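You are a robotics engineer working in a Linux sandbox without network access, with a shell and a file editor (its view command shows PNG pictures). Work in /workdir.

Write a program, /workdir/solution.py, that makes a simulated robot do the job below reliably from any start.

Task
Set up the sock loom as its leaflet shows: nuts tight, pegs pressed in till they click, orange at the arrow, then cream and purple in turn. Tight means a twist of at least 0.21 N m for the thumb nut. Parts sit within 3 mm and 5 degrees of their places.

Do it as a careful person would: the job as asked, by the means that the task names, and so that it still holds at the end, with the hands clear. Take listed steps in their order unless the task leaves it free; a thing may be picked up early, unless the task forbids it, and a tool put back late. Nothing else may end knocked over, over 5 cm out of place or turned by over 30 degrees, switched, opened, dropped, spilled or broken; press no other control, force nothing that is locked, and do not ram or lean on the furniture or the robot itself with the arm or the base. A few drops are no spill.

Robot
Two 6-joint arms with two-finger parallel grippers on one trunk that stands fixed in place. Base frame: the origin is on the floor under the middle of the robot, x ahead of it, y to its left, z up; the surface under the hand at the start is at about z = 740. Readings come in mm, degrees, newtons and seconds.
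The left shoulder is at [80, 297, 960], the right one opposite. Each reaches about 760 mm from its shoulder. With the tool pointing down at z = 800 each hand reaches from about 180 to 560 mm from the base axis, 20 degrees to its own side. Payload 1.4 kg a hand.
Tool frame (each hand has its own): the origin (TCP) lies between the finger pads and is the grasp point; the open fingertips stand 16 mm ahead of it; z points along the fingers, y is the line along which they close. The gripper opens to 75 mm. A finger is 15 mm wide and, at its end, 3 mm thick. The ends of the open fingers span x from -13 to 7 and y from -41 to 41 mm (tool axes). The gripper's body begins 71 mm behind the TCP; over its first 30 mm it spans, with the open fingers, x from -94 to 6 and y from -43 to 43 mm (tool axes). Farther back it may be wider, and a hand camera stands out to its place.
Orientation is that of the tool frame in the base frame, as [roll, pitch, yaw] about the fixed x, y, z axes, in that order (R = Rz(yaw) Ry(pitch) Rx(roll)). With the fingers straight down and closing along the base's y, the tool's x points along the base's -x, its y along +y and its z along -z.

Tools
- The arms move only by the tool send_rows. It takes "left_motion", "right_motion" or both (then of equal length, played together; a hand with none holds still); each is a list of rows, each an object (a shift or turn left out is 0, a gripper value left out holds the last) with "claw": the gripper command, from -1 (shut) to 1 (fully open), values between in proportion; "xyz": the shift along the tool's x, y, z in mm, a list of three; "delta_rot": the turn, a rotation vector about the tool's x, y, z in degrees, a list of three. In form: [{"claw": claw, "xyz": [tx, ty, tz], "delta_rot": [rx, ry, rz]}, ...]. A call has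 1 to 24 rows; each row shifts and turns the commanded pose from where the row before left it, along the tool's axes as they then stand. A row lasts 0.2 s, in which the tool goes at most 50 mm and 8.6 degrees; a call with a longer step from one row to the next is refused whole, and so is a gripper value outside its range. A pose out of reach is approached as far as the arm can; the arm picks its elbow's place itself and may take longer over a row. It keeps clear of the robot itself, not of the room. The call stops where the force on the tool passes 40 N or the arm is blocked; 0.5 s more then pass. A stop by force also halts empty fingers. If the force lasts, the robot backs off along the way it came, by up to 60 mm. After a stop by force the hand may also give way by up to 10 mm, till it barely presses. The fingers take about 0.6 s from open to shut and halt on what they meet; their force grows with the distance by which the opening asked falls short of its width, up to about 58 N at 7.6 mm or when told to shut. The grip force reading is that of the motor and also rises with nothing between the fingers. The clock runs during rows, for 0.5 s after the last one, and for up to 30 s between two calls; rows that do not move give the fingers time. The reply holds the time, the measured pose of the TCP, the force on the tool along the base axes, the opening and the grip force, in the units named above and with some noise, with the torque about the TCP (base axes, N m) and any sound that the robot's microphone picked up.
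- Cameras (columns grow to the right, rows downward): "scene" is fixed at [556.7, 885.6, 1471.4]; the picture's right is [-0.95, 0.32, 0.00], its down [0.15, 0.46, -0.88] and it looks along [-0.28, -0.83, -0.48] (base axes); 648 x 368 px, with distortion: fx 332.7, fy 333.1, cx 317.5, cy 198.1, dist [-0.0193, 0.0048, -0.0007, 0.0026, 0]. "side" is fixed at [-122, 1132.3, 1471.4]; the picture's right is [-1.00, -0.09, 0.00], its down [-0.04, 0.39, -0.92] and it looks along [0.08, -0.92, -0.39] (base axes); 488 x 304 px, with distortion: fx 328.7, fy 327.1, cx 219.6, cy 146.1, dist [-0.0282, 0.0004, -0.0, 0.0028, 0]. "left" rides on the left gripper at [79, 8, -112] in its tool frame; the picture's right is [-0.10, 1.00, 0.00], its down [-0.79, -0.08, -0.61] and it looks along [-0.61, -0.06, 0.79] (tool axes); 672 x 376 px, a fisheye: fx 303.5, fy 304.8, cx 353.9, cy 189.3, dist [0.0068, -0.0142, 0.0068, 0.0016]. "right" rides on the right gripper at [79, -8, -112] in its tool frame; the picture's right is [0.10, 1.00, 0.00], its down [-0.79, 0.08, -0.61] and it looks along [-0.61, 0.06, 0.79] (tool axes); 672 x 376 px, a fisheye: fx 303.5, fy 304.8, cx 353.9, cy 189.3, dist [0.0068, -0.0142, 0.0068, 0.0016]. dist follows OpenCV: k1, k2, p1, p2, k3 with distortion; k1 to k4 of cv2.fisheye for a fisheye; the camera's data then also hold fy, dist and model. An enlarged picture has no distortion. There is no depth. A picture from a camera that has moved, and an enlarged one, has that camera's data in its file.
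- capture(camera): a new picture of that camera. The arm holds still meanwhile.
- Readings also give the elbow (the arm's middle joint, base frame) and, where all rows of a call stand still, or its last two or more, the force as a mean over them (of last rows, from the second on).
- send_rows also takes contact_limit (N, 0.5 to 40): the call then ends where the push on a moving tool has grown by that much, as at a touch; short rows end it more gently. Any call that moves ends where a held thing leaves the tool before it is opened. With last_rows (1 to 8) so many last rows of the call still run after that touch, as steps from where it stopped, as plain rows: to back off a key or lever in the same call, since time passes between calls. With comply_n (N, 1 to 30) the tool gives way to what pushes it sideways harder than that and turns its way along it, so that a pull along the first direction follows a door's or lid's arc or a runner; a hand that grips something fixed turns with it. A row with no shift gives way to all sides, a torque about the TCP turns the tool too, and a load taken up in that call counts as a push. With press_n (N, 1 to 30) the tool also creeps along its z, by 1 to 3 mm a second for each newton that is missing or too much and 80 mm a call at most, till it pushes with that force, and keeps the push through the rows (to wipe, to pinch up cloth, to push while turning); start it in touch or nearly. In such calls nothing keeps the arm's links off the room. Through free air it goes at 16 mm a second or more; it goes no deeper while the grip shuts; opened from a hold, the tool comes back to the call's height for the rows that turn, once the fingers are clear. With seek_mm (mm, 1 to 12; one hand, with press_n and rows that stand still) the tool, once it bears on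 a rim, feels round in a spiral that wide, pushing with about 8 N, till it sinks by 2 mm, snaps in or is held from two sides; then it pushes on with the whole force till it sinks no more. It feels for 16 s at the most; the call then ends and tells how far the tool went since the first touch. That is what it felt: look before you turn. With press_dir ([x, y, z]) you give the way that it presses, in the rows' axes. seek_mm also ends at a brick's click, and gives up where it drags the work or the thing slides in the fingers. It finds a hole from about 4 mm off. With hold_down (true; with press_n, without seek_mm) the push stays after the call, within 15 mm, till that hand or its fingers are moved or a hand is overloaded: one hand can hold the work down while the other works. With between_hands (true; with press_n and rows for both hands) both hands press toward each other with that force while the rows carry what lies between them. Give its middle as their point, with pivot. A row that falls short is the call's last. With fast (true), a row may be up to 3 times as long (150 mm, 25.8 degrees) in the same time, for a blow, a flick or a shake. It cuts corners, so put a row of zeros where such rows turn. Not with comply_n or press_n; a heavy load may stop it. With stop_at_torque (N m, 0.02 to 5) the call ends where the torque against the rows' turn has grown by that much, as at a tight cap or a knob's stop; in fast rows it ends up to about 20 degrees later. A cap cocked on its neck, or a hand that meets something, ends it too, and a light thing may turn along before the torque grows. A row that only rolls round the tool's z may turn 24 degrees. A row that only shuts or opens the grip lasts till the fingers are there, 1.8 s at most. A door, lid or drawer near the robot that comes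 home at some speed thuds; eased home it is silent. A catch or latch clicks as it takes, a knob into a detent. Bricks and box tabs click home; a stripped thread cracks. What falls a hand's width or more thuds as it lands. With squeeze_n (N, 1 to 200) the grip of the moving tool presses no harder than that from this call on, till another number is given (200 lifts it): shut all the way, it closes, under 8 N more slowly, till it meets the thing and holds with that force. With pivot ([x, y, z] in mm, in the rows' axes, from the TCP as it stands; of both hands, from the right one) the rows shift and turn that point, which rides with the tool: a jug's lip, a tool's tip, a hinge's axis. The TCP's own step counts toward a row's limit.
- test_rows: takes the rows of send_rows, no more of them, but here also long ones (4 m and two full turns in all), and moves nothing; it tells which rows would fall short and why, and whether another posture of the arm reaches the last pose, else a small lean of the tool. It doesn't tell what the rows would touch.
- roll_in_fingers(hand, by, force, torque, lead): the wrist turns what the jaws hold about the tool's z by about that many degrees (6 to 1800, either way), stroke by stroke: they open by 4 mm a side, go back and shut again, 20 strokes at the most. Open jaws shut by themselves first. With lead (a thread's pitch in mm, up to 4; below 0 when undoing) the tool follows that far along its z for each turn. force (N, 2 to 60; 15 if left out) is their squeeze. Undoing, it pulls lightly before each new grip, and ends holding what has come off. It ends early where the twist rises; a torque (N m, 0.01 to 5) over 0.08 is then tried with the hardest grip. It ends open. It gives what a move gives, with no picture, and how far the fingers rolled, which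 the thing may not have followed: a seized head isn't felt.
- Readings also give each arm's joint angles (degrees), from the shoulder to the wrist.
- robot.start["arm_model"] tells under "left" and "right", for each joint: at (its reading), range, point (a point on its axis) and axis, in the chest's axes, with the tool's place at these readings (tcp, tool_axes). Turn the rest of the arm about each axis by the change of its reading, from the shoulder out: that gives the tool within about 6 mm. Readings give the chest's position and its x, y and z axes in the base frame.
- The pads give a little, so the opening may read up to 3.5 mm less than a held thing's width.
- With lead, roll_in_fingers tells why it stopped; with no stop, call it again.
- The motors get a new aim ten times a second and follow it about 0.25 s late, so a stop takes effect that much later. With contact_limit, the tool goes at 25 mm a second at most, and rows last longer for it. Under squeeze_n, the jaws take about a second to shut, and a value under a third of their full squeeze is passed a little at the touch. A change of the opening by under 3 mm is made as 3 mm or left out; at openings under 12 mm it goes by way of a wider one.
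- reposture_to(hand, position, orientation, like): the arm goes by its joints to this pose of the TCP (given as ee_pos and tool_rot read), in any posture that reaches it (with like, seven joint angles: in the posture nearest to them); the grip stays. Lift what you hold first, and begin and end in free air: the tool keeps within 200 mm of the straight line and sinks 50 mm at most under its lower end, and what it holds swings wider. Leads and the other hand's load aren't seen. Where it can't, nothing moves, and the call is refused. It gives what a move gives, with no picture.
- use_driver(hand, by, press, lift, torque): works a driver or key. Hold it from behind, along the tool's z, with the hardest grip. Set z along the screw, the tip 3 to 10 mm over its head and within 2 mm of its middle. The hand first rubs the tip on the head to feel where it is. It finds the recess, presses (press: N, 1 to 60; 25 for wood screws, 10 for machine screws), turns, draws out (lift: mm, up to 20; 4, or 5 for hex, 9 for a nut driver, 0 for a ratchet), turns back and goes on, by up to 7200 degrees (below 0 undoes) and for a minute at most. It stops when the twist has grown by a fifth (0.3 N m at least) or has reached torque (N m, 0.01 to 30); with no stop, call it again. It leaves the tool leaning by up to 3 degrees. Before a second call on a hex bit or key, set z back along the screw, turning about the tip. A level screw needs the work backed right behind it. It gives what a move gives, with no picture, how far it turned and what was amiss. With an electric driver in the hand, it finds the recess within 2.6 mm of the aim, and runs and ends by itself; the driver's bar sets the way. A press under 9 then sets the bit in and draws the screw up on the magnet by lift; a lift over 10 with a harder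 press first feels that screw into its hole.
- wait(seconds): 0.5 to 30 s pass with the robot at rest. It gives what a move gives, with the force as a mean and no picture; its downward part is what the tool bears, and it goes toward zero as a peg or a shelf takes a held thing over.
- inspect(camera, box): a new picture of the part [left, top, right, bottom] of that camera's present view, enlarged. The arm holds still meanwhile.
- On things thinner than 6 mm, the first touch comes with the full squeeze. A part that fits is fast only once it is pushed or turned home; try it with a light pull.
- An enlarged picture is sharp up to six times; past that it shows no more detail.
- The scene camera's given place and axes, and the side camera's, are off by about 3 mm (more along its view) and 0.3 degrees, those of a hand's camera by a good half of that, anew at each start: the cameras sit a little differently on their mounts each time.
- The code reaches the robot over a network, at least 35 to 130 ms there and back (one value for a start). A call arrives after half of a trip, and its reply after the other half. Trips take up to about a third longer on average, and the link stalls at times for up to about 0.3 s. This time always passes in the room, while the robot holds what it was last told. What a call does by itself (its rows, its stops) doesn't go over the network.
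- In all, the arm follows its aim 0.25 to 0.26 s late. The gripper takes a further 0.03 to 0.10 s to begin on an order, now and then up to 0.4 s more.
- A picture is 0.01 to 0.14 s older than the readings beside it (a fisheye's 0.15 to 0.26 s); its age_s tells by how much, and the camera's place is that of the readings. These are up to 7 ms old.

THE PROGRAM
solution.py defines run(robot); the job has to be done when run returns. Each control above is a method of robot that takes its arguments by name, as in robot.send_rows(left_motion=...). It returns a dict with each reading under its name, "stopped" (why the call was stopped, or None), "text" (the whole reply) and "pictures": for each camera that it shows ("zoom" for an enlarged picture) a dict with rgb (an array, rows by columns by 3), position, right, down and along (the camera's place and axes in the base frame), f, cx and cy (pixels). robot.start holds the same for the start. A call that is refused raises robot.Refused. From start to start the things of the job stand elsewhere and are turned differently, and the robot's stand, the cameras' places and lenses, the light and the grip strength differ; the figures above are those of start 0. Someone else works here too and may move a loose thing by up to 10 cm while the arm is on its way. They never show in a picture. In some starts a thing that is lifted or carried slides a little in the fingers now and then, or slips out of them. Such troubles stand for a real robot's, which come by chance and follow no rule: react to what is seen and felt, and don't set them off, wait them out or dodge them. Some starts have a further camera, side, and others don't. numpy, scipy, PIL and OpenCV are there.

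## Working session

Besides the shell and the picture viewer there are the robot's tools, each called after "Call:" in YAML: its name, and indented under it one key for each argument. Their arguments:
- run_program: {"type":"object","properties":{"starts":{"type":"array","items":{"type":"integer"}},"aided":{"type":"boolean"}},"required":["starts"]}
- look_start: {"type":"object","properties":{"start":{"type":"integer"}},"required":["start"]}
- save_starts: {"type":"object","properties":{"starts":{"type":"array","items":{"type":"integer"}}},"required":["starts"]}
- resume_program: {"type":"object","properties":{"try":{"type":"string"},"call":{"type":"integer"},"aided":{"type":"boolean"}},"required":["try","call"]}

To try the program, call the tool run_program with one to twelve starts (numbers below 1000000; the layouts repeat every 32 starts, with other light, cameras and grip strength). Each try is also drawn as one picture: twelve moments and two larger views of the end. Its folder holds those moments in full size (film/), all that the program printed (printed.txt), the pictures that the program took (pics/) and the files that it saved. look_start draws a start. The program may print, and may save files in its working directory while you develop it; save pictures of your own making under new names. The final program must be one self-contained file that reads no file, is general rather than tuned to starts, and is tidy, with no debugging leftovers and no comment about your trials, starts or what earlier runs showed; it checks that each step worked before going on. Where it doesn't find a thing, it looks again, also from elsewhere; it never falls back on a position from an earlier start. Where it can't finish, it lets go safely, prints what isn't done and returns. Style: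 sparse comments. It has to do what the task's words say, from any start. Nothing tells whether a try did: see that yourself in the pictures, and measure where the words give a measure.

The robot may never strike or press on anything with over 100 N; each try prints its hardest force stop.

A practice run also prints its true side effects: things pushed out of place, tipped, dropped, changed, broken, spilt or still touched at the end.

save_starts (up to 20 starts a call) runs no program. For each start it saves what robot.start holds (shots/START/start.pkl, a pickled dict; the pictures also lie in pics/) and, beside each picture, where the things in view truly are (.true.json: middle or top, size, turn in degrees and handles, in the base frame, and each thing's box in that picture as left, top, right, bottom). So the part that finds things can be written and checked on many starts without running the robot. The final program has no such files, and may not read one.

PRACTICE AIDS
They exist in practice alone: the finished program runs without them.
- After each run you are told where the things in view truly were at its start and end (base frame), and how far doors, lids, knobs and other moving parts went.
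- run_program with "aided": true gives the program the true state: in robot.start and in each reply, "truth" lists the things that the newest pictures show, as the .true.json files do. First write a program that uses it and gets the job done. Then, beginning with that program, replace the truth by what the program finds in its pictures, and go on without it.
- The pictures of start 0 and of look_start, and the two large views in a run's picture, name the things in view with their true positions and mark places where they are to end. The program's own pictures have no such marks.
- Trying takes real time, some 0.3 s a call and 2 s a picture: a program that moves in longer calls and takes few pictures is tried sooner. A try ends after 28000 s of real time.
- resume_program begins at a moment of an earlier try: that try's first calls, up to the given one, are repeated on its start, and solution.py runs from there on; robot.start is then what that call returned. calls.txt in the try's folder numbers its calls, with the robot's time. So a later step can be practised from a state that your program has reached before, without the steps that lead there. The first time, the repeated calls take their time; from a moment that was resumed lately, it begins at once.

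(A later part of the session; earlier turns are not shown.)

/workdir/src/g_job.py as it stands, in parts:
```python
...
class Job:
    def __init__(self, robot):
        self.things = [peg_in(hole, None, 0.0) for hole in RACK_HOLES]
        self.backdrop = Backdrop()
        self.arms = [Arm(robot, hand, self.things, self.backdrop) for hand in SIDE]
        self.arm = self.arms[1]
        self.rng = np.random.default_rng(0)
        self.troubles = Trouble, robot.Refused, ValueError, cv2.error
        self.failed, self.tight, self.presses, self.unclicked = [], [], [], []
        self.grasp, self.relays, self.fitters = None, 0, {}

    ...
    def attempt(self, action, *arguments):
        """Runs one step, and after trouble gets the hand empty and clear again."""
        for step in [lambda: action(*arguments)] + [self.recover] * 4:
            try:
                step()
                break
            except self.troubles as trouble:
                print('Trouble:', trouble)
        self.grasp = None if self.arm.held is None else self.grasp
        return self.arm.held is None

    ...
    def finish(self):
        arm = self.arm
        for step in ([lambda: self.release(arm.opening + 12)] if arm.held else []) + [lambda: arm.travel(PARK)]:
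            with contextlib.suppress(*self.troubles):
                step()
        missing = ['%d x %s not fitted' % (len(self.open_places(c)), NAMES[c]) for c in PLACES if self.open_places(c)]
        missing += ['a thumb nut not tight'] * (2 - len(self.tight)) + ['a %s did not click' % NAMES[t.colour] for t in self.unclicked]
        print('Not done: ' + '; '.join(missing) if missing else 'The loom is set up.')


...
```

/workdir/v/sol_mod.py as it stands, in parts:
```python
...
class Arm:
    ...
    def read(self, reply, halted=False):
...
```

```bash
cd /workdir && cat src/d_find.py; cat dbg.py dbg2.py x14.py
```

```text
# ---------------------------------------------------------------- finding things

PEG_COLOURS = ('orange', 'purple', 'cream')
LEAST = {'orange': 0.42, 'purple': 0.42, 'cream': 0.6, 'brass': 0.55, 'brown': 0.5}


class Backdrop:
    """The yarn box, and the leaflet, which leans back from where the table's warm colour ends."""

    def __init__(self):
        self.feet, self.foot, self.slant = np.zeros((0, 2)), 155.0, 0.0

    def note(self, view):
        P = np.stack(np.meshgrid(np.arange(143, 226), np.arange(-10, 311, 20), TABLE_Z), -1)[:, :, 0]
        rgb = sample(view.rgb, view.project(P)) + 8
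        warm = np.log(rgb[..., 0] / rgb[..., 2])
        shown = np.minimum.accumulate(view.sees(P) & (unit(view.pos - P)[..., 2] > 0.7), 1)
        fades = (warm[:, :-6] - warm[:, 6:] > 0.15) & shown[:, 6:]
        self.feet = np.vstack([self.feet, P[np.arange(len(P)), fades.argmax(1) + 4][fades.any(1), :2]])
        if len(self.feet) > 10:
            slants = np.linspace(-0.1, 0.1, 21)
            feet = self.feet[:, 0] - np.outer(slants, self.feet[:, 1])
            middle = np.median(feet, 1)
            k = np.minimum(np.abs(feet - middle[:, None]), 5).sum(1).argmin()
            self.foot, self.slant = middle[k], slants[k]

    def gap(self, P):
        x, y, z = np.moveaxis(P, -1, 0)
        leaflet = 0.91 * (self.foot + self.slant * y - x) + 0.41 * (z - TABLE_Z)
        return np.minimum(box_gap(P, YARN_BOX), np.maximum(leaflet, -120 - y))


def outline(view, pieces, step):
    """Points along the silhouette of convex pieces, and their outward normals in the picture."""
    hulls = []
    for P in pieces:
        uv = view.project(P)
        order = cv2.convexHull(uv.astype(np.float32), returnPoints=False)[:, 0]
        side = np.roll(uv[order], -1, 0) - uv[order]
        length = norm(side, axis=1) + 1e-9
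        hulls.append((P[order], uv[order], side[:, ::-1] * [1, -1] / length[:, None], length))
    points, normals = [], []
    for P, _, out, length in hulls:
        ends = np.cumsum(length)
        along = np.arange(step / 2, min(ends[-1], 4000), step)
        k = np.searchsorted(ends, along)
        Q = P[k] + (np.roll(P, -1, 0) - P)[k] * (1 - (ends[k] - along) / length[k])[:, None]
        beside = view.project(Q) + 1.5 * out[k]
        bare = np.all([(beside @ n.T - (uv * n).sum(1)).max(1) > 0 for _, uv, n, _ in hulls], 0)
        points.append(Q[bare])
        normals.append(out[k][bare])
    return np.vstack(points), np.vstack(normals)


def find_edges(view, P, normals, reach, colour):
    """Along each normal: the offset of the likeliest edge of something of this colour, its strength and its sidedness."""
    t = np.arange(-int(reach) - 3, int(reach) + 4)
    uv = view.project(P)[:, None] + normals[:, None] * t[:, None]
    S, like = sample(view.rgb, uv) + 14, sample(view.like[colour], uv)
    slope = norm((S[:, 2:] - S[:, :-2]) / S.mean(1, keepdims=True) @ CONTRAST, axis=2)
    before, here, after = slope[:, 1:-3], slope[:, 2:-2], slope[:, 3:-1]
    inside, outside = like[:, :-6], like[:, 6:]
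    merit = here / (here + 0.1) * (here >= before) * (here > after) * (0.3 + inside) * (1.3 - 0.8 * outside)
    pick = np.arange(len(P)), (merit * np.exp(-0.5 * (t[3:-3] / reach) ** 2)).argmax(1)
    bulge = np.maximum(2 * here[pick] - before[pick] - after[pick], 1e-6)
    offset = t[3:-3][pick[1]] + np.clip(0.5 * (after[pick] - before[pick]) / bulge, -0.5, 0.5)
    return offset, ramp(here[pick], 0.015, 0.08) * (merit[pick] > 0), (inside - outside)[pick]


def trace(view, thing, shifts, turns, reaches):
    """Moves the thing's silhouette onto the picture's edges; the score is the share of it that finds them."""
    scale = view.scale(thing.middle())
    spread = np.zeros((6, 6))
    spread[:3, :3], spread[3:, 3:] = shifts, np.radians(turns)
    found, x = thing.moved(thing.p, thing.R), np.zeros(6)
    found.score = 0.0
    for reach in reaches:
        P, normals = outline(view, [place(found.p, found.R, s) for s in SHAPES[thing.kind]], max(1.5, 1.2 * scale))
        seen = view.sees(P)
        found.seen = seen.mean() if len(P) else 0.0
        if found.seen < 0.4:
            return found
        P, normals, reach = P[seen], normals[seen], max(2.0, reach * scale)
        offset, strength, _ = find_edges(view, P, normals, reach, thing.colour)
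        J = np.einsum('ij,ijk->ik', normals, pixel_jacobian(view.f, view.pos, view.axes, P, found.p)[1]) @ spread
        step, noise = np.zeros(6), max(0.7, 0.3 * scale)
        for width in (reach, reach / 2, reach / 3, reach / 4):
            weight = strength / (1 + ((offset - J @ step) / max(width, noise)) ** 2) ** 2 / (1.5 * noise) ** 2
            step = np.linalg.solve(J.T * weight @ J + np.eye(6), J.T * weight @ offset - x)
        x = x + step
        found.p, found.R = thing.p + (spread @ x)[:3], expm((spread @ x)[3:]) @ thing.R
    found.score = np.mean(strength * np.exp(-0.5 * ((offset - J @ step) / noise) ** 2))
    return found


def coloured(view, thing):
    core = thing.beads()[:, :3]
    core = core[view.sees(core)]
    return ramp(sample(view.like[thing.colour], view.project(core)).mean(), 0.15, 0.6) if len(core) else 0.0


def fit(view, thing, shift_sd, turn_sd, reaches=(5, 3, 2, 1.2, 0.8)):
    found = trace(view, thing, np.diag(shift_sd), np.diag(turn_sd), reaches)
    found.score *= coloured(view, found)
    return found


def peg_frame(towards_ball):
    z = unit(towards_ball)
    x = unit(np.cross([0.36, 0.48, 0.8], z))
    return np.array([x, np.cross(z, x), z]).T


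def on_floor(view, uv, height):
    for z in (RAIL_Z, RACK_Z, PLATE_Z, MAT_Z, TABLE_Z):
        P = view.on_plane(uv, z + height)
        if floor_at(P) >= z:
            break
    return P


def bars(view, backdrop):
    """Middles, directions and colours of peg-sized bars in the picture, as seen from above."""
    corners = view.on_plane(np.argwhere(view.free[::24, ::24])[:, ::-1] * 24, MAT_Z + 7)[:, :2]
    low = np.clip(np.maximum(corners.min(0), view.pos[:2] - 300), (-260, -500), (100, 400))
    high = np.maximum(np.minimum(np.minimum(corners.max(0), view.pos[:2] + 300), (235, 470)), low + 60)
    X, Y = np.meshgrid(np.arange(low[0], high[0]), np.arange(low[1], high[1]))
    P = np.stack([X, Y, np.full(X.shape, MAT_Z + 7)], -1)
    uv = view.project(P)
    below = view.on_plane(uv, TABLE_Z + 7)
    over_table = on_table(below, -4) & (backdrop.gap(below) > -5)
    valid = (view.sees(P) & over_table & (unit(view.pos - P)[..., 2] > 0.6)).astype(np.float32)
    image = np.log(sample(view.rgb, uv) + 14) @ CONTRAST
    gx, gy = (cv2.Sobel(image, -1, a, 1 - a, scale=0.25) for a in (1, 0))
    xx, xy, yy = (gx * gx).sum(2), (gx * gy).sum(2), (gy * gy).sum(2)
    likes = [sample(view.like[c], uv) * valid for c in PEG_COLOURS]
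    U, V = np.meshgrid(np.arange(-32, 33), np.arange(-32, 33))
    angles, best, which = np.radians(np.arange(0, 180, 9)), np.zeros(X.shape, np.float32), np.zeros(X.shape + (2,), int)
    for turn, a in enumerate(angles):
        c, s = float(np.cos(a)), float(np.sin(a))
        along, across = U * c + V * s, V * c - U * s

        def mean(values, mask):
            return cv2.filter2D(values, -1, mask.astype(np.float32) / mask.sum(), borderType=cv2.BORDER_CONSTANT)

        def edges(i, j):
            slope = np.sqrt(np.abs(xx * i * i + 2 * xy * i * j + yy * j * j)) - 0.5 * np.sqrt(np.abs(xx * j * j - 2 * xy * i * j + yy * i * i))
            return cv2.dilate(slope.clip(0) / (slope.clip(0) + 0.06) * valid, np.ones((3, 3), np.uint8))

        flank, end = edges(-s, c), edges(c, s)
        flanks = np.minimum(*[mean(flank, (np.abs(along) < 20) & (np.abs(across - d) < 0.8)) for d in (6, -6)])
        ends = np.minimum(*[mean(end, (np.abs(along - d) < 1.5) & (np.abs(across) < 3)) for d in (26, -26)])
        for colour, like in enumerate(likes):
            score = (flanks + 0.5 * ends) * mean(like, (np.abs(along) < 24) & (np.abs(across) < 3.5))
            which[score > best] = turn, colour
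            best = np.maximum(best, score)
    peaks = np.argwhere((best > 0.4) & (best == cv2.dilate(best, np.ones((11, 11), np.uint8))))
    for i, j in sorted(peaks, key=lambda peak: -best[tuple(peak)])[:22]:
        a, colour = which[i, j]
        yield P[i, j], np.array([np.cos(angles[a]), np.sin(angles[a]), 0]), PEG_COLOURS[colour]


def lying_peg(view, middle, way, colour):
    head, collar = on_floor(view, view.project(middle + 19 * way), HEAD), on_floor(view, view.project(middle - 15 * way), 7.5)
    return fit(view, Thing('peg', colour, head, peg_frame(head - collar)), (4, 4, 0.4), (1.5, 1.5, 10))


def tilted(view, level):
    """The thing as found lying level, unless it fits clearly better when propped up on something."""
    if not 0.7 * LEAST[level.colour] < level.score < 0.85:
        return level
    free = fit(view, level, (5, 5, 4), (14, 14, 8), (5, 3, 2, 1.2, 0.8))
    ray = (view.pos - free.middle()) / (view.pos - free.middle())[2]
    spheres = free.beads()
    free.p = free.p - ray * (box_gap(spheres[:, :3], GROUND) - spheres[:, 3] + 0.4).min()
    free = fit(view, free, (2, 2, 0.5), (6, 6, 4), (2, 1.2, 0.8))
    return free if free.score > level.score + 0.08 and norm(logm(free.R @ level.R.T)[:2]) < 0.6 else level


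def peg_in(hole, colour, score=1.0):
    return Thing('peg', colour, hole - PEG_COLLAR * UP, np.eye(3), score)


def standing_peg(view, hole):
    core = view.project(peg_in(hole, None).beads()[:7, :3])
    colour = next((c for c in PEG_COLOURS[:2] if sample(view.like[c], core).mean() > 0.5), 'cream')
    return peg_in(hole, colour, max(0.01, fit(view, peg_in(hole, colour), (0.8, 0.8, 1), (1, 1, 1), (2.5, 1.5, 1, 0.8)).score))


def blobs(view, colour, width, z):
    size = int(width * view.f / max(view.pos[2] - z, 100)) | 1
    mask = cv2.morphologyEx(((view.like[colour] > 0.5) * view.free).astype(np.uint8), cv2.MORPH_OPEN, np.ones((size, size), np.uint8))
    for contour in cv2.findContours(mask, cv2.RETR_EXTERNAL, cv2.CHAIN_APPROX_NONE)[0]:
        (x, y), (a, b), turn = cv2.minAreaRect(view.on_plane(contour[:, 0], z)[:, :2].astype(np.float32))
        if on_table(np.array([x, y]), 0):
            yield np.array([x, y, z]), max(a, b), min(a, b), turn + 90 * (b > a)


def lying_nut(view, middle):
    return fit(view, Thing('nut', 'brass', on_floor(view, view.project(middle), 10) + 5 * UP, np.eye(3)), (5, 5, 0.4), (1, 1, 1))


def lying_bridge(view, middle, turn):
    guess = Thing('bridge', 'brown', on_floor(view, view.project(middle), 6) + rot('z', turn) @ [-20, 0, 6], rot('z', turn))
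    found = tilted(view, fit(view, guess, (6, 6, 0.4), (1, 1, 8), (9, 6, 4, 2, 1.2, 0.8)))
    ways = [found, found.moved(found.at(40, 0, 0), found.R @ rot('z', 180))]
    return min(ways, key=lambda t: hole_shade(view, t.p, t.R, 3.8) + hole_shade(view, t.at(HOLE_SPAN, 0, 0), t.R, 4.2))


def lying_thing(view, kind, colour, middle, way):
    if kind == 'bridge':
        return lying_bridge(view, middle, heading(way))
    if kind == 'nut':
        return tilted(view, lying_nut(view, middle))
    return max((tilted(view, lying_peg(view, middle, s * way, colour)) for s in (1, -1)), key=lambda t: t.score)


def hole_shade(view, p, R, radius):
    """Brightness within a would-be hole against that round it."""
    inner, outer = (sample(view.rgb, view.project(place(p, R, lathe((0, r))))).mean() + 5 for r in (0.55 * radius, radius + 2.5))
    return inner / outer


def overlap(a, b):
    A, B = a.beads(), b.beads()
    return (A[:, None, 3] + B[:, 3] - norm(A[:, None, :3] - B[:, :3], axis=2)).max()


def hidden(view, P, things, margin):
    """Which points lie in line with these things in this view."""
    spheres = np.vstack([np.zeros((0, 4))] + [t.beads() for t in things])
    off = norm(np.cross(unit(P[:, None] - view.pos), spheres[:, :3] - view.pos), axis=2)
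    return np.any(off < spheres[:, 3] + margin, 1)


def alike(a, b):
    return a.colour == b.colour and norm(a.p - b.p) < 8


def lying_things(view, known, backdrop):
    guesses = [(t.kind, t.colour, t.middle(), t.R[:, 2 if t.kind == 'peg' else 0]) for t in known]
    guesses += [('peg', colour, middle, way) for middle, way, colour in bars(view, backdrop)]
    for middle, length, width, _ in blobs(view, 'brass', 4, MAT_Z + 8):
        if 14 < width and length < 75:
            guesses.append(('nut', 'brass', middle, UP))
    for middle, length, width, turn in blobs(view, 'brown', 12, MAT_Z + 8):
        if 25 < width < 75 and 60 < length < 125:
            guesses.append(('bridge', 'brown', middle, rot('z', turn)[:, 0]))
    kept = []
    for thing in sorted((lying_thing(view, *guess) for guess in guesses), key=lambda t: -t.score * (1 + t.seen)):
        if any(t.colour == thing.colour and norm(t.middle() - thing.middle()) < 7 for t in known):
            credible = thing.score > LEAST[thing.colour] - 0.1 and thing.seen > 0.6
        else:
            credible = thing.score > LEAST[thing.colour] and thing.seen > 0.9
        possible = on_table(thing.middle(), 3) and backdrop.gap(thing.middle()) > 2
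        if credible and possible and all(overlap(thing, other) < 5 for other in kept):
            kept.append(thing)
    return kept
# ---- debugging layer
import pickle, time, re, builtins, resource
LOG=open('log.txt','w')
def print(*a): builtins.print(*a,file=LOG,flush=True)
np.set_printoptions(precision=1, suppress=True, linewidth=170)
NVIEW=[0]; TAG=['']; LAST={}; VERBOSE=1
def _picture(self, box):
    r=self.listen(self.robot.inspect(camera=self.hand, box=[int(v) for v in box])); pic=r['pictures']['zoom']
    view=View(pic,self.mount,self.opening); LAST['pic']=(pic,r.get('truth')); view.n=NVIEW[0]; NVIEW[0]+=1
    return view
Arm.picture=_picture
def _logged(f):
    def g(self,*a,**k):
        p,R=self.pose(); view=f(self,*a,**k); p1,R1=self.pose(); pic,truth=LAST['pic']
        d=dict(n=view.n,tag=TAG[0],hand=self.hand,f=pic['f'],cx=pic['cx'],cy=pic['cy'],pos=view.pos,axes=view.axes,tool=(p1,R1),before=(p,R),opening=self.opening,holes=getattr(view,'holes',-1),tint=self.tint,mount=self.mount,edges=getattr(view,'edges',-1),
               q=self.q,motor=self.motor,cmd=self.cmd,errors=self.errors,truth=truth,t=LAST.get('t'),things=[(t.kind,t.colour,t.p,t.R,t.score) for t in self.things],
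               held=None if self.held is None else (self.held.kind,self.held.colour,self.held.p,self.held.R,self.held.score))
        with open('views.pkl','ab') as fh: pickle.dump(d,fh)
        if VERBOSE>1 and d['holes']>=0: print('  view',view.n,TAG[0],self.hand,'holes',view.holes,'edges',getattr(view,'edges',0),'jump',p1-p,'%.2f'%np.degrees(norm(logm(R1@R.T))))
        return view
    return g
Arm.look=_logged(Arm.look); Arm.zoom=_logged(Arm.zoom)
def note(view,things):
    with open('extra.pkl','ab') as fh: pickle.dump((view.n,[(t.kind,t.colour,t.p,t.R,t.score) for t in things]),fh)
_read=Arm.read
class TimeUp(BaseException): pass
CAP=[4600]
def read(self,reply,halted=False):
    LAST['t']=reply['time_s']; self.reply=reply
    if reply['time_s']>CAP[0]: CAP[0]=1e9; raise TimeUp()
    odd=[l for l in reply['text'].split('\n') if l and not re.match(r'(left|right)_(ee_pos|tool_rot|ft_force|torque|width|grasp_force|joint angles|elbow): [^a-z]*$|chest|head pan|time_s|stops so far|(left|right)_mean force|(left|right) joints allow',l)]
    if odd and reply['time_s']>0 and VERBOSE: print('      ! t%.0f'%reply['time_s'],*odd)
    return _read(self,reply,halted)
Arm.read=read
def info(a,tag,*more):
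    r=a.reply;h=a.hand;p,R=a.pose()
    print(tag,'t%.1f'%r['time_s'],p,'F',np.array(r[h+'_ft_force']),'e',a.cmd-a.motor,'w',a.opening,r[h+'_grasp_force'],*more)
# ---- job tracing
import traceback
def T(): return 't%.0f'%LAST.get('t',0)
def deg(R):
    y=heading(R[:,1])-90; Q=rot('z',-y)@R
    return 'yaw %.0f lean %.0f side %.0f'%((y+180)%360-180,np.degrees(np.arctan2(Q[0,2],-Q[2,2])),np.degrees(np.arcsin(R[2,1])))
def desc(t): return '%s%s %s h%.0f e%.0f s%.2f'%(t.colour,' STAND' if t.standing() else '',t.middle(),heading(-t.R[:,2] if t.kind=='peg' else t.R[:,0]),np.degrees(np.arcsin(t.R[2,2 if t.kind=='peg' else 0])),t.score)
def wrap(cls,name,before=None,after=None):
    f=getattr(cls,name)
    def g(self,*a,**k):
        old=TAG[0]
        if cls is Job and name!='observe': TAG[0]=name
        if before: before(self,*a,**k)
        try: r=f(self,*a,**k)
        finally: TAG[0]=old
        if after: after(self,r,*a,**k)
        return r
    setattr(cls,name,g)
def held(a):
    h=a.held; return 'p %s b %.1f side %.1f'%(h.p,swing(h),np.degrees(np.arcsin(-h.R[1,2]))) if h.kind=='peg' else 'p %s'%h.p
wrap(Job,'take',lambda s,arm,t,g,f:print(T(),'PICK' if f else 'CARRY',arm.hand,desc(t),deg(g.R),'open %d w %.0f cost %.1f d%.1f'%(g.opening,g.width,g.cost,arm.daring),'head' if g.by_head else '','v%d'%NVIEW[0]),
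     lambda s,r,arm,t,g,f:print('   got w %.1f'%arm.opening,held(arm),'' if apart(s.grasp,g.p,g.R)<1 else 'replanned '+deg(s.grasp.R)))
wrap(Job,'swipe',lambda s,goal:print('   swipe to',goal,'from %.0f'%swing(s.arm.held)))
_ps=plan_swipe
def plan_swipe(arm,goal):
    r=_ps(arm,goal); print('      wall',r[0][-1],deg(r[1]),'gain %.0f n %d'%(r[3],len(r[0]))); return r
wrap(Arm,'measure',None,lambda a,r,*x,**k:print('      measure %.2f'%r,held(a),'v%d'%(NVIEW[0]-1)))
def post_enter(s,r,hole,yaw,o): print('   enter',hole[:2],'yaw %.0f q2 %.0f'%(yaw,s.arm.q[2]),o,'seen',rot('z',-yaw)@(s.arm.tip()-hole),'IN' if r is None else 'miss')
wrap(Job,'enter',None,post_enter)
wrap(Arm,'draws_out',None,lambda a,r:print('   draws_out',r,LAST.pop('d',''),'w %.1f'%a.opening,T(),'v%d'%NVIEW[0]))
wrap(Job,'review',None,lambda s,r:print(T(),'review v%d'%NVIEW[0]))
def pre_push(a,point,force,sway=0): LAST['F']=max(LAST.get('F',0),force)
wrap(Arm,'push',pre_push)
wrap(Job,'press',lambda s,*a:LAST.update(F=0),lambda s,r,h,f,sway=0:print('   %s F %.0f'%('rock' if sway else 'press',LAST['F']),'depth %.1f'%r,'SNAP' if 'snap' in s.arm.heard else 'none',s.arm.held.refused))
def post_slide(s,r,mark,R,off,way,tilt):
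    if s.arm.held.kind!='peg': print('   slide',mark[1],'q2 %.0f'%s.arm.q[2],off[:2],'->',s.arm.tip()-mark)
wrap(Job,'slide_in',None,post_slide)
def pre_rails(s,hand): LAST['rails']=[]; LAST['tw']=[]
wrap(Job,'drop_between_rails',pre_rails,lambda s,r,h:print('   rails',LAST.pop('rails')))
def post_follow(a,r,path,*x,**k):
    if 'rails' in LAST and len(path)==14 and x: LAST['rails'].append((round(float(a.tip()[2]),1),round(float(a.held.carried(*a.pose()).at(60,0,-12)[2]),1)))
wrap(Arm,'follow',None,post_follow)
wrap(Job,'lay',None,lambda s,r:print('   laid',deg(s.arm.pose()[1]),s.arm.pose()[0]))
wrap(Job,'fit_on_stud',None,lambda s,r:print('   on stud',deg(s.arm.pose()[1]),T()))
wrap(Job,'tighten',lambda s,stud:(LAST.update(tw=[]),print(T(),'tighten',stud)),lambda s,r,stud:print('   tight',s.arm.hand,deg(s.arm.pose()[1]),len(LAST['tw']),np.array(LAST['tw'][-14:]).round(2).tolist()))
wrap(Arm,'follow',None,lambda a,r,*x,**k:LAST['tw'].append(a.twist) if k.get('slack')==10 else None)
wrap(Job,'survey',None,lambda s,r,*a:print(T(),'survey',{c:len(s.loose(c)) for c in list(PLACES)+[None]},'v%d'%NVIEW[0]))
wrap(Job,'recover',lambda s:print('   recover',T(),s.arm.pose()[0],'w',s.arm.opening,'v%d'%NVIEW[0],LAST.pop('rails','')))
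wrap(Job,'fit_peg')
def logged_things(s,r):
    with open('after.pkl','ab') as fh: pickle.dump((r.n,[(t.kind,t.colour,t.p,t.R,t.score) for t in s.things]),fh)
wrap(Job,'observe',None,logged_things)
def summary(s,r): print('END',T(),'open',{c:len(s.open_places(c)) for c in PLACES},'tight',len(s.tight),'fails',len(s.failed),'cpu %.0f'%time.process_time(),'MB',resource.getrusage(0).ru_maxrss//1024)
wrap(Job,'finish',None,summary)

_print=print
def print(*a):
    _print(*a)
    if a and a[0]=='Trouble:' and not isinstance(a[1],Trouble): _print(traceback.format_exc())
def run(robot):
    job=Job(robot)
    try: job.work()
    except TimeUp: print('TIME UP')
    except Exception: print('CRASH',traceback.format_exc())
    job.finish()
# ---- experiment: bridges, nuts, light pull
CAP[0]=1350
def tighten(self,stud): self.tight.append(tuple(stud))
Job.tighten=tighten
_pf=Job.places_for
def places_for(self,thing):
    k=len(thing.refused)
    if thing.colour=='purple' and k<3: return list(PEG_HOLES[[[1,3,5],[14,15],[8,10,12]][k]])
    return self.open_places(thing.colour)
Job.places_for=places_for
_leave=Job.leave
def leave(self,hole,for_good):
    arm=self.arm
    if for_good:
        p,R=arm.pose()
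        for f in (4,6,9):
            r=arm.draws_out(f); print('   PULLTEST',f,r)
            if not r: arm.grip(25)
            arm.line(p+UP,R,step=2.5); arm.settle(p,R,PEG_PAD,tol=0.9,tries=3)
            if r: break
            arm.grip(0); arm.push(arm.held.foot(),0)
    return _leave(self,hole,for_good)
Job.leave=leave
def work(self):
    self.get_ready()
    for side in (-1,1): self.attempt(self.survey,side)
    self.complete('brown'); self.complete('brass')
    for _ in range(12):
        if len(self.open_places('purple'))<6 or not self.attempt(self.advance,'purple'): break
Job.work=work
```

```bash
cd /workdir && python3 - <<'E'
import re
s=open('src/g_job.py').read()
s=s.replace("        self.troubles = Trouble, robot.Refused, ValueError, cv2.error\n","")
s=s.replace("except self.troubles as trouble","except Exception as trouble").replace("contextlib.suppress(*self.troubles)","contextlib.suppress(Exception)")
open('src/g_job.py','w').write(s)
E
grep -n "troubles" src/*.py; cat dv.py; cat t17.py; cat t14.py; ls runs | tail -15
```

```text
import sys,pickle,glob,cv2,numpy as np
from mont import mont
import importlib.util
def module():
    src=''.join(open(f).read() for f in sorted(glob.glob('/workdir/src/*.py')))
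    open('/workdir/v/sol_mod.py','w').write(src); sys.path.insert(0,'/workdir/v'); import sol_mod; return sol_mod
def load(run):
    V=[];f=open(f'/workdir/runs/{run}/views.pkl','rb')
    while True:
        try: V.append(pickle.load(f))
        except EOFError: break
    F=sorted(glob.glob(f'/workdir/runs/{run}/pics/*zoom*.png'),key=lambda s:int(s.split('/')[-1].split('_')[0]))
    W={d['n']:d for d in V}; V=[]
    for n,name in enumerate(F): V.append(dict(W[n] if n in W else V[-1],file=name,n=n))
    try:
        f=open(f'/workdir/runs/{run}/extra.pkl','rb')
        while True:
            n,T=pickle.load(f); V[n].setdefault('extra',[]).extend(T)
    except (EOFError,FileNotFoundError): pass
    try:
        f=open(f'/workdir/runs/{run}/after.pkl','rb')
        while True:
            n,T=pickle.load(f); V[n]['things']=T
    except (EOFError,FileNotFoundError): pass
    for d in V:
        if d.get('held'):
            k,c,p,R,s=d['held'];P,Q=d['tool'];d['things']=d['things']+[(k,c,P+Q@p,Q@R,s)]
    return V
def view(S,d):
    d=dict(d);d['rgb']=cv2.imread(d['file'])[...,::-1]
    v=S.View(d,d.get('mount') or S.camera_mount(d['hand']),d['opening']);v.pos,v.axes=d['pos'],d['axes'];v.raw=d['rgb'][...,::-1].copy();return v
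def draw(S,v,im,things,col=(0,255,0)):
    for k,c,p,R,s in things:
        for part in S.SHAPES[k]:
            uv=v.project(S.place(p,R,part))
            if np.abs(uv).max()<3000: cv2.polylines(im,[cv2.convexHull((uv*8).astype(np.int32))],True,col,1,cv2.LINE_AA,3)
if __name__=='__main__':
    S=module();V=load(sys.argv[1]);ims=[]
    for i in sys.argv[4:]:
        d=V[int(i.rstrip('te'))];v=view(S,d);im=v.raw
        if i.endswith('t'): draw(S,v,im,d['things']+d.get('extra',[]))
        if i.endswith('e'): draw(S,v,im,d.get('extra',[]))
        if d.get('mask'): im[v.free<.5]//=2
        im=im[::-1,::-1].copy();cv2.putText(im,'%s %s'%(i,d['tag']),(10,30),0,1,(0,0,255),2);ims.append(im)
    mont(ims,'/workdir/v/a.png',int(sys.argv[2]),float(sys.argv[3]))
import dv,numpy as np,glob
S=dv.module()
from sol_mod import *
np.set_printoptions(precision=1,suppress=True,linewidth=170)
G=np.stack(grid((150,165),range(-430,441,30),[747]),-1)
for run in sorted(glob.glob('runs/032_*')):
    V=dv.load(run[5:]); feet=np.zeros((0,2)); cover=np.zeros(len(G)); drops=[]
    for d in V[:30]:
        if d['tag']!='survey' or d['holes']<3: continue
        view=dv.view(S,d)
        cover+=view.sees(G)&(unit(view.pos-G)[:,2]>.6)
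        P=np.stack(grid(range(-10,311,20),range(143,226),[TABLE_Z]),-1)[:,[1,0,2]].reshape(17,-1,3)
        rgb=sample(view.rgb,view.project(P))+8
        warm=np.log(rgb[...,0]/rgb[...,2]); drop=warm[:,:-6]-warm[:,6:]
        k=(drop>0.15).argmax(1); ok=(k>0)&(np.cumprod(view.sees(P),1)[np.arange(17),k+6]>0)
        feet=np.vstack([feet,P[np.arange(17),k+4][ok,:2]]); drops+=list(drop.max(1)[ok])
    x,y=feet.T
    slopes=np.linspace(-.1,.1,21)[:,None]; off=x-slopes*(y-150); med=np.median(off,1,keepdims=True); err=np.minimum(np.abs(off-med),5).mean(1); k=err.argmin()
    print(run[-2:],len(feet),'foot',med[k],'turn %.1f'%np.degrees(slopes[k,0]),'err %.1f'%err[k],'y',y.min(),y.max(),'drop',np.percentile(drops,[10,50]).round(2).tolist(),'uncovered',G[cover==0][:,:2].astype(int).tolist())
# draw the backdrop model into views that see it well
import dv,numpy as np,cv2,sys
from mont import mont
S=dv.module()
from sol_mod import *
def lines(v,im,segs,col):
    for a,b in segs:
        P=np.linspace(a,b,30); X=(P-v.pos)@v.axes; P=P[X[:,2]>20]
        if len(P)>1: cv2.polylines(im,[(v.project(P)*8).clip(-1e5,1e5).astype(np.int32)],False,col,1,cv2.LINE_AA,3)
ims=[]
for a in sys.argv[3:]:
    run,i=a.split(':'); V=dv.load(run); d=V[int(i)]; v=dv.view(S,d); im=v.raw
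    lines(v,im,[((172,-445,z),(172,-130,z)) for z in (740,815)]+[((172,y,740),(172,y,815)) for y in (-445,-130)]+[((172,y,815),(400,y,815)) for y in (-445,-130)],(0,0,255))
    lines(v,im,[((x,-100,740),(x,400,740)) for x in (160,180,200)],(0,255,0))
    im=im[::-1,::-1].copy(); cv2.putText(im,'%s h%d'%(a,d['holes']),(10,30),0,1,(0,0,255),2); ims.append(im)
mont(ims,'v/a.png',int(sys.argv[1]),float(sys.argv[2]))
031_start6
031_start8
031_start9
032_start33
032_start34
032_start35
032_start36
032_start37
032_start38
032_start39
032_start40
032_start41
032_start42
032_start45
032_start47
```

```bash
cd /workdir && cat src/b_world.py; cat src/c_view.py
```

```text
# ---------------------------------------------------------------- the kit and the hand

TABLE_Z, MAT_Z, PLATE_Z, RACK_Z, RAIL_Z, STUD_Z = 740.0, 751.0, 759.0, 763.0, 771.0, 785.0


def mirrored(x0, x1, y0, y1, top):
    return [(x0, x1, y0, y1, top), (x0, x1, -y1, -y0, top)]


MAT = (-198.7, 138.9, -409, 409, MAT_Z)
RACKS = mirrored(-165.4, 113.4, 255, 340, RACK_Z)
RAILS = [(-50, -22, -140, 140, RAIL_Z), (22, 50, -140, 140, RAIL_Z)]
PLATES = mirrored(-50, 50, 140, 205, PLATE_Z) + mirrored(-22, 22, 107, 140, PLATE_Z)
BRACKETS = mirrored(-58, -30, 186, 213, PLATE_Z) + mirrored(30, 58, 186, 213, PLATE_Z)
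GROUND = np.array([(-240, 500, -900, 450, TABLE_Z), MAT] + RACKS + RAILS + PLATES + BRACKETS, float)
YARN_BOX = np.array([(172, 500, -445, -130, 820)], float)
TRUNK = np.array([(-100, 160, -420, 420, 850)], float)  # the robot's plate, in the base frame
STUDS = np.array([(0, 173, STUD_Z), (0, -173, STUD_Z)])
RAIL_HOLES = np.array([(x, y, RAIL_Z) for x in (-33, 33) for y in range(90, -91, -30)])
RACK_HOLES = np.array([(x + 68 * k, s * y, RACK_Z) for s in (1, -1) for x, y in ((-145, 275), (-111, 320)) for k in range(4)])
HOLES = np.vstack([RAIL_HOLES, RACK_HOLES])


def lathe(*profile):
    t = np.radians(np.arange(0, 360, 15))
    return np.vstack([np.c_[r * np.cos(t), r * np.sin(t), np.full(len(t), z)] for z, r in profile])


def block(x0, x1, y0, y1, top, bottom):
    return np.stack(grid((x0, x1), (y0, y1), (bottom, top)), -1)


# Convex pieces. A peg's origin is its head's middle, with z towards the head; a bridge's is the top of its stud hole,
# with x towards its peg hole; a nut's is the middle of its top.
PEG_TIP, PEG_COLLAR, HEAD, HOLE_SPAN = -45.8, -35.8, 6.5, 54.0
SHAPES = {
    'peg': [lathe((PEG_TIP, 3), (-44.6, 4.05), (PEG_COLLAR, 4.05)), lathe((PEG_COLLAR, 7.5), (-33.3, 7.5), (-31.3, 5.85)),
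            lathe((-31.3, 5.85), (-6.3, 5.5)), lathe((-6.3, 5.5), (-3.8, HEAD), (3.7, HEAD), (5.6, 4.2), (6.2, 0.3))],
    'bridge': [block(-26, 66, -21.5, 21.5, 0, -12)],
    'nut': [lathe((-10, 13.85), (0, 13.85)), lathe((-15, 7), (-10, 7))]}


def beads(start, end, radius, count):
    return np.c_[np.linspace(start, end, count), np.full(count, radius)]


BEADS = {
    'peg': np.vstack([beads((0, 0, 0), (0, 0, -34), 7.2, 2), beads((0, 0, -7), (0, 0, -27), 5.8, 5), beads((0, 0, -42), 0, 4, 1)]),
    'bridge': np.vstack([beads((-20, y, -6), (60, y, -6), 6.5, 11) for y in (-15, 0, 15)]),
    'nut': np.c_[lathe((-7.5, 7))[::3], np.full(8, 7.5)]}


class Thing:
    def __init__(self, kind, colour, p, R, score=1.0, seen=1.0, refused=()):
        self.kind, self.colour, self.p, self.R = kind, colour, np.array(p, float), R
        self.score, self.seen, self.refused = score, seen, refused
        self.fixed, self.trust = False, 1

    def moved(self, p, R):
        return Thing(self.kind, self.colour, p, R, self.score, self.seen, self.refused)

    def swung(self, degrees):
        return self.moved(self.p, rot('y', degrees) @ self.R)

    def carried(self, p, R):
        return self.moved(p + R @ self.p, R @ self.R)

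    def within(self, p, R):
        return self.moved(R.T @ (self.p - p), R.T @ self.R)

    def standing(self):
        return self.kind == 'peg' and self.R[2, 2] > 0.8

    def doubtful(self):
        return self.trust < 2 and not self.standing()

    def at(self, *local):
        return self.p + self.R @ local

    def middle(self):
        return self.at(*{'peg': (0, 0, -19.8), 'bridge': (20, 0, -6), 'nut': (0, 0, -7)}[self.kind])

    def foot(self):
        return self.at(0, 0, {'peg': PEG_TIP, 'bridge': -12, 'nut': -15}[self.kind])

    def beads(self):
        return np.c_[place(self.p, self.R, BEADS[self.kind][:, :3]), BEADS[self.kind][:, 3]]


def floor_at(P):
    x, y = P[..., :1], P[..., 1:2]
    over = (x >= GROUND[:, 0]) & (x <= GROUND[:, 1]) & (y >= GROUND[:, 2]) & (y <= GROUND[:, 3])
    return np.where(over, GROUND[:, 4], TABLE_Z).max(-1)


def on_table(P, inset):
    return (P[..., 0] > -240 + inset) & (P[..., 0] < 230 - inset) & (P[..., 1] > -520 + inset) & (P[..., 1] < 450 - inset)


def over_loom(P, margin=0):
    return np.all(np.abs(P[..., :2]) < np.array([50, 205]) + margin, -1)


def rim(x0, x1, y0, y1, top):
    """Points along the free edges of a box's top, each with its outward normal."""
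    corners = np.array([(x0, y0, top), (x1, y0, top), (x1, y1, top), (x0, y1, top)])
    for a, b in zip(corners, np.roll(corners, -1, 0)):
        out = np.cross(unit(b - a), UP)
        yield from (np.r_[P, out] for P in np.linspace(a, b, int(norm(b - a) / 8) + 2)[1:-1] if floor_at(P + 3 * out) < top)


EDGES = np.array([edge for box in RACKS + RAILS + PLATES[:2] + [MAT] for edge in rim(*box)])


def box_gap(P, boxes):
    x, y, z = P[..., :1], P[..., 1:2], P[..., 2:]
    d = [np.maximum(boxes[:, 0] - x, x - boxes[:, 1]), np.maximum(boxes[:, 2] - y, y - boxes[:, 3]), z - boxes[:, 4]]
    outside = np.sqrt(sum(np.maximum(v, 0) ** 2 for v in d))
    return (outside + np.minimum(np.maximum(np.maximum(d[0], d[1]), d[2]), 0)).min(-1)


def bead_gap(P, things, studs=STUDS):
    spheres = np.vstack([np.zeros((0, 4))] + [beads(s - 3 * UP, s - 19 * UP, 3.5, 5) for s in studs] + [t.beads() for t in things])
    gap = np.full(P.shape[:-1], 40.0)
    low = P[..., 2] < spheres[:, 2].max(initial=0) + 47
    if low.any():
        Q = P[low]
        near = spheres[np.all((spheres[:, :2] > Q[:, :2].min(0) - 47) & (spheres[:, :2] < Q[:, :2].max(0) + 47), 1)]
        squares = (Q ** 2).sum(1)[:, None] - 2 * Q @ near[:, :3].T + (near[:, :3] ** 2).sum(1)
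        gap[low] = (np.sqrt(np.abs(squares)) - near[:, 3]).min(1, initial=40.0)
    return gap


def finger(heights):
    """Corners of the finger's cross-sections, with y measured outwards from its pad."""
    z = np.asarray(heights, float)
    back = np.interp(z, (-60, -51, -46, -33, 0, 16), (-97, -97, -75, -50, -20, -7))
    thick = np.interp(z, (-50, -12, 0, 16), (22, 7, 4.7, 2.5))
    return np.vstack([np.c_[6 + (back - 6) * a, thick * b, z] for a in (0, 0.5, 1) for b in (0, 1)])


FINGER = np.vstack([finger((16, 11, 5, -2, -10, -21, -33, -46, -55)), finger((-16, -27, -40, -48.5))[16:]])
HOUSING = np.vstack([block(-97, 6, -45, 45, -58, -100), block(-45, 6, -20, 20, -62, -100), block(73, 99, -20, 20, -100, -127),
                     np.stack(grid((-97, -80), range(-33, 34, 11), [-62]), -1)])

FINGER_OUTLINE = np.array([(6.3, 7.2, -13.7), (6.3, 5, -1.7), (6.3, 2.3, 14.3), (6.3, 0, 14.3), (-6.9, 0, 14.3), (-19.6, 0, -1.7)])


def hand_points(opening):
    sides = np.repeat([1, -1, 0], [len(FINGER), len(FINGER), len(HOUSING)])
    return np.vstack([FINGER, FINGER * [1, -1, 1], HOUSING]) + np.multiply.outer(opening, np.outer(sides, [0, 0.5, 0]))


def camera_mount(hand):
    s = SIDE[hand]
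    axes = np.array([[-0.0975 * s, 0.9952, 0], [-0.7867, -0.077 * s, -0.6126], [-0.6097, -0.0597 * s, 0.7903]])
    return np.array([79.05, 7.77 * s, -112.4]), expm(logm(axes.T))


# ---------------------------------------------------------------- pictures

MAT_HUE = np.array([-0.1, 0.05])
CONTRAST = np.array([[0.33, 1.5, 0.6], [0.33, 0, -1.2], [0.33, -1.5, 0.6]], np.float32)


def sample(image, uv):
    flat = np.asarray(uv, np.float32).reshape(-1, 2)
    padded = np.pad(flat, ((0, -len(flat) % 512 + 512), (0, 0))).reshape(-1, 512, 2)
    out = cv2.remap(image, padded, None, cv2.INTER_LINEAR, borderMode=cv2.BORDER_REPLICATE)
    return out.reshape((-1,) + image.shape[2:])[:len(flat)].reshape(np.shape(uv)[:-1] + image.shape[2:])


def ramp(value, zero, one):
    return np.clip((value - zero) / (one - zero), 0, 1)


class View:
    def __init__(self, picture, mount, opening):
        self.rgb = cv2.GaussianBlur(picture['rgb'].astype(np.float32), (0, 0), 0.8)
        self.f, self.centre = picture['f'], np.array([picture['cx'], picture['cy']])
        self.pos, self.axes = mount
        free = np.zeros(self.rgb.shape[:2], np.uint8)
        free[3:-3, 3:-3] = 1
        pieces = [(finger(z) + [0, opening / 2, 0]) * [1, s, 1] for z in ((16, 0, -12), (-12, -33, -60)) for s in (1, -1)]
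        for piece in pieces + [block(-97, 8, -62, 62, -60, -100)]:
            cv2.fillConvexPoly(free, cv2.convexHull(self.project(piece).astype(np.int32)), 0)
        self.free = cv2.erode(free, np.ones((int(self.f / 45) | 1,) * 2, np.uint8)).astype(np.float32)

    def balance(self, tint):
        """Takes the camera's colour cast from the mat, if enough of it shows, and returns it."""
        logs = np.log(self.rgb + 8)
        hue = logs[..., ::2] - logs[..., 1:2] - MAT_HUE
        P = np.stack(grid(range(-195, 135, 8), range(-400, 400, 8), [MAT_Z]), -1)
        seen = sample(hue, self.project(P[self.sees(P) & (floor_at(P) == MAT_Z)]))
        seen = seen[(np.abs(seen).max(1, initial=0) < 0.2) & (seen[:, 0] - seen[:, 1] < 0.17)]
        tint = np.median(seen, 0) if len(seen) > 100 else tint
        red, blue = np.moveaxis((hue - tint + MAT_HUE).astype(np.float32), -1, 0)
        warm, glare = red - blue, 0.25 * ramp(self.rgb[..., 0], 225, 250)
        self.like = {
            'purple': ramp(red + blue, 0.1, 0.45) * ramp(blue, 0, 0.12), 'orange': ramp(red + glare, 0.4, 0.6) * ramp(blue, -0.3, -0.5),
            'cream': ramp(warm, -0.08, 0.03) * ramp(warm, 0.5, 0.35) * ramp(red + blue, 0.1, 0),
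            'brass': np.maximum(ramp(blue, -0.5, -0.8) * ramp(red, 0.55, 0.4), ramp(self.rgb[..., :2].min(2), 225, 245)),
            'brown': ramp(red, 0.02, 0.12) * ramp(red + blue, -0.1, -0.03) * ramp(blue, 0.15, 0.03) * ramp(red, 0.7, 0.55)}
        return tint

    def slopes(self):
        return np.hypot(*np.gradient(np.log(self.rgb + 14).mean(2)))

    def scale(self, P):
        return self.f / max((P - self.pos) @ self.axes[:, 2], 30.0)

    def project(self, P):
        X = (P - self.pos) @ self.axes
        return X[..., :2] / np.maximum(X[..., 2:], 1.0) * self.f + self.centre

    def sees(self, P):
        return sample(self.free, self.project(P)) > 0.99

    def on_plane(self, uv, z):
        d = (np.asarray(uv, float) - self.centre) / self.f
        ray = np.concatenate([d, np.ones(d.shape[:-1] + (1,))], -1) @ self.axes.T
        return self.pos + ray * ((z - self.pos[2]) / np.minimum(ray[..., 2:], -1e-3))


def pixel_jacobian(f, pos, axes, P, pivot):
    """Pixels of P, and how they move as P shifts and turns about pivot."""
    X = (P - pos) @ axes
    depth = np.maximum(X[:, 2], 30.0)
    uv = X[:, :2] / depth[:, None]
    D = np.zeros((len(P), 2, 3))
    D[:, 0, 0] = D[:, 1, 1] = 1
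    D[:, :, 2] = -uv
    D = D * (f / depth)[:, None, None] @ axes.T
    return uv * f, np.concatenate([D, np.cross((P - pivot)[:, None], D)], 2)


def dark_spots(view):
    red = view.rgb[..., 0]
    size = int(np.clip(15 * view.f / max(view.pos[2] - RAIL_Z, 90), 15, 121)) | 1
    ground = cv2.morphologyEx(red, cv2.MORPH_CLOSE, np.ones((size, size), np.uint8))
    t = np.radians(np.arange(0, 360, 15))
    spots = []
    for level in (0.62, 0.75):
        for contour in cv2.findContours((red < level * ground).astype(np.uint8), cv2.RETR_LIST, cv2.CHAIN_APPROX_NONE)[0]:
            area = cv2.contourArea(contour)
            if not 15 < area < size * size or len(contour) < 8:
                continue
            (x, y), (a, b), turn = cv2.fitEllipse(contour)
            known = any(np.hypot(x - s[0], y - s[1]) < a / 2 for s in spots)
            if known or abs(area / (np.pi * a * b / 4 + 1e-9) - 1) > 0.08 or a < 0.33 * b:
                continue
            pad = 3 + 0.08 * a
            ring = np.c_[(a / 2 + pad) * np.cos(t), (b / 2 + pad) * np.sin(t)] @ rot('z', turn)[:2, :2].T + [x, y]
            rim = sample(view.rgb, ring)
            inside = ring.min() > 0 and np.all(ring.max(0) < np.array(red.shape[::-1]) - 1)
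            if inside and np.all(rim[:, 0] > 0.93 * rim[:, 2]) and rim[:, 0].min() > 0.55 * np.median(rim[:, 0]):
                spots.append((x, y, b))
    return np.array(spots).reshape(-1, 3)


def hole_misfit(view, seen, holes):
    """How the holes' pixels move with the camera, and how far off they are, both in units of their noise."""
    uv, J = pixel_jacobian(view.f, view.pos, view.axes, holes, view.pos)
    return -J.reshape(-1, 6) / 0.3, (seen - view.centre - uv).ravel() / 0.3


def edge_misfit(view, cov, reach):
    """The same for the top edges of the bright wood and the dark mat, where they are foreseen well enough."""
    P, out = EDGES[:, :3], EDGES[:, 3:]
    sight = unit(view.pos - P)
    useful = view.sees(P) & (sight[:, 2] > 0.45) & ((P[:, 2] > MAT_Z) | ((sight * out).sum(1) < -0.05))
    P, out = P[useful], out[useful]
    uv, J = pixel_jacobian(view.f, view.pos, view.axes, P, view.pos)
    normals = unit(apply(J[..., :3], np.cross(UP, out)))[:, ::-1] * [1, -1]
    scale = (normals * apply(J[..., :3], out)).sum(1)
    J = -np.einsum('ij,ijk->ik', normals, J) / scale[:, None]
    t = np.arange(-reach - 0.4, reach + 0.41, 0.1)
    light = sample(view.rgb[..., 0], view.project(P[:, None] + t[:, None] * out[:, None])) + 14
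    drop = (light[:, :-8] - light[:, 8:]) / light.max(1, keepdims=True) * np.where(P[:, 2:] > MAT_Z, 1, -1)
    k = drop.argmax(1)
    good = (drop.max(1) > 0.05 * np.abs(scale).clip(1, 3)) & (k > 0) & (k < drop.shape[1] - 1) & ((J @ cov * J).sum(1) < 2.5 ** 2)
    noise = np.hypot(0.5, 0.8 / scale)
    return (J / noise[:, None])[good], (t[k + 4] / noise)[good]


def match_holes(view, cov, spots):
    """Pairs dark spots with the kit's holes, growing each guess as far as one camera pose explains it."""
    info = np.linalg.inv(cov)

    def predict(d, P):
        pos = view.pos + d[:3]
        uv, J = pixel_jacobian(view.f, pos, expm(d[3:]) @ view.axes, P, pos)
        return uv + view.centre, -J

    def fit(pairs, d, steps):
        seen, holes = np.array(pairs).T
        for _ in range(steps):
            uv, J = predict(d, HOLES[holes])
            J, r = J.reshape(-1, 6) / 0.3, (spots[seen, :2] - uv).ravel() / 0.3
            post = np.linalg.inv(info + J.T @ J)
            step = post @ (J.T @ r - info @ d)
            step /= max(1.0, norm(step[3:]) / 0.2)
            d = d + step
        return d, post, np.sum((r - J @ step) ** 2) + d @ info @ d

    def distances(d, post):
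        uv, J = predict(d, HOLES)
        S = J @ post @ J.transpose(0, 2, 1)
        S = S + np.eye(2) * (0.6 + 0.05 * np.sqrt(S[:, 0, 0] + S[:, 1, 1]))[:, None, None] ** 2
        r = spots[:, None, :2] - uv
        m = np.einsum('ijk,jkl,ijl->ij', r, np.linalg.inv(S), r)
        m[:, (HOLES - view.pos - d[:3]) @ view.axes[:, 2] < 40] = np.inf
        return m, np.log(np.linalg.det(S))

    first = distances(np.zeros(6), cov)[0]
    guesses = []
    for i in np.argsort(1e3 * (first.min(1) > 16) - spots[:, 2])[::max(1, len(spots) // 5)]:
        for j in np.nonzero(first[i] < 16)[0]:
            if any((i, j) in pairs for _, pairs in guesses):
                continue
            pairs, d = [(i, j)], np.zeros(6)
            while True:
                d, post, misfit = fit(pairs, d, 3 if len(pairs) < 3 else 1)
                m, spread = distances(d, post)
                m[[a for a, _ in pairs]] = m[:, [b for _, b in pairs]] = np.inf
                if misfit > 60 + 8 * len(pairs) or m.min() > 14:
                    break
                pairs.append(np.unravel_index(np.where(m <= 14, m + spread, np.inf).argmin(), m.shape))
            d, post, misfit = fit(pairs, d, 3)
            guesses.append((9 * len(pairs) - misfit / 2 + np.linalg.slogdet(post @ info)[1] / 2, pairs))
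    guesses.sort(key=lambda g: -g[0])
    if not guesses or any(score > guesses[0][0] - 5 and not set(pairs) & set(guesses[0][1]) for score, pairs in guesses[1:]):
        return 0.0, []
    return guesses[0]
```

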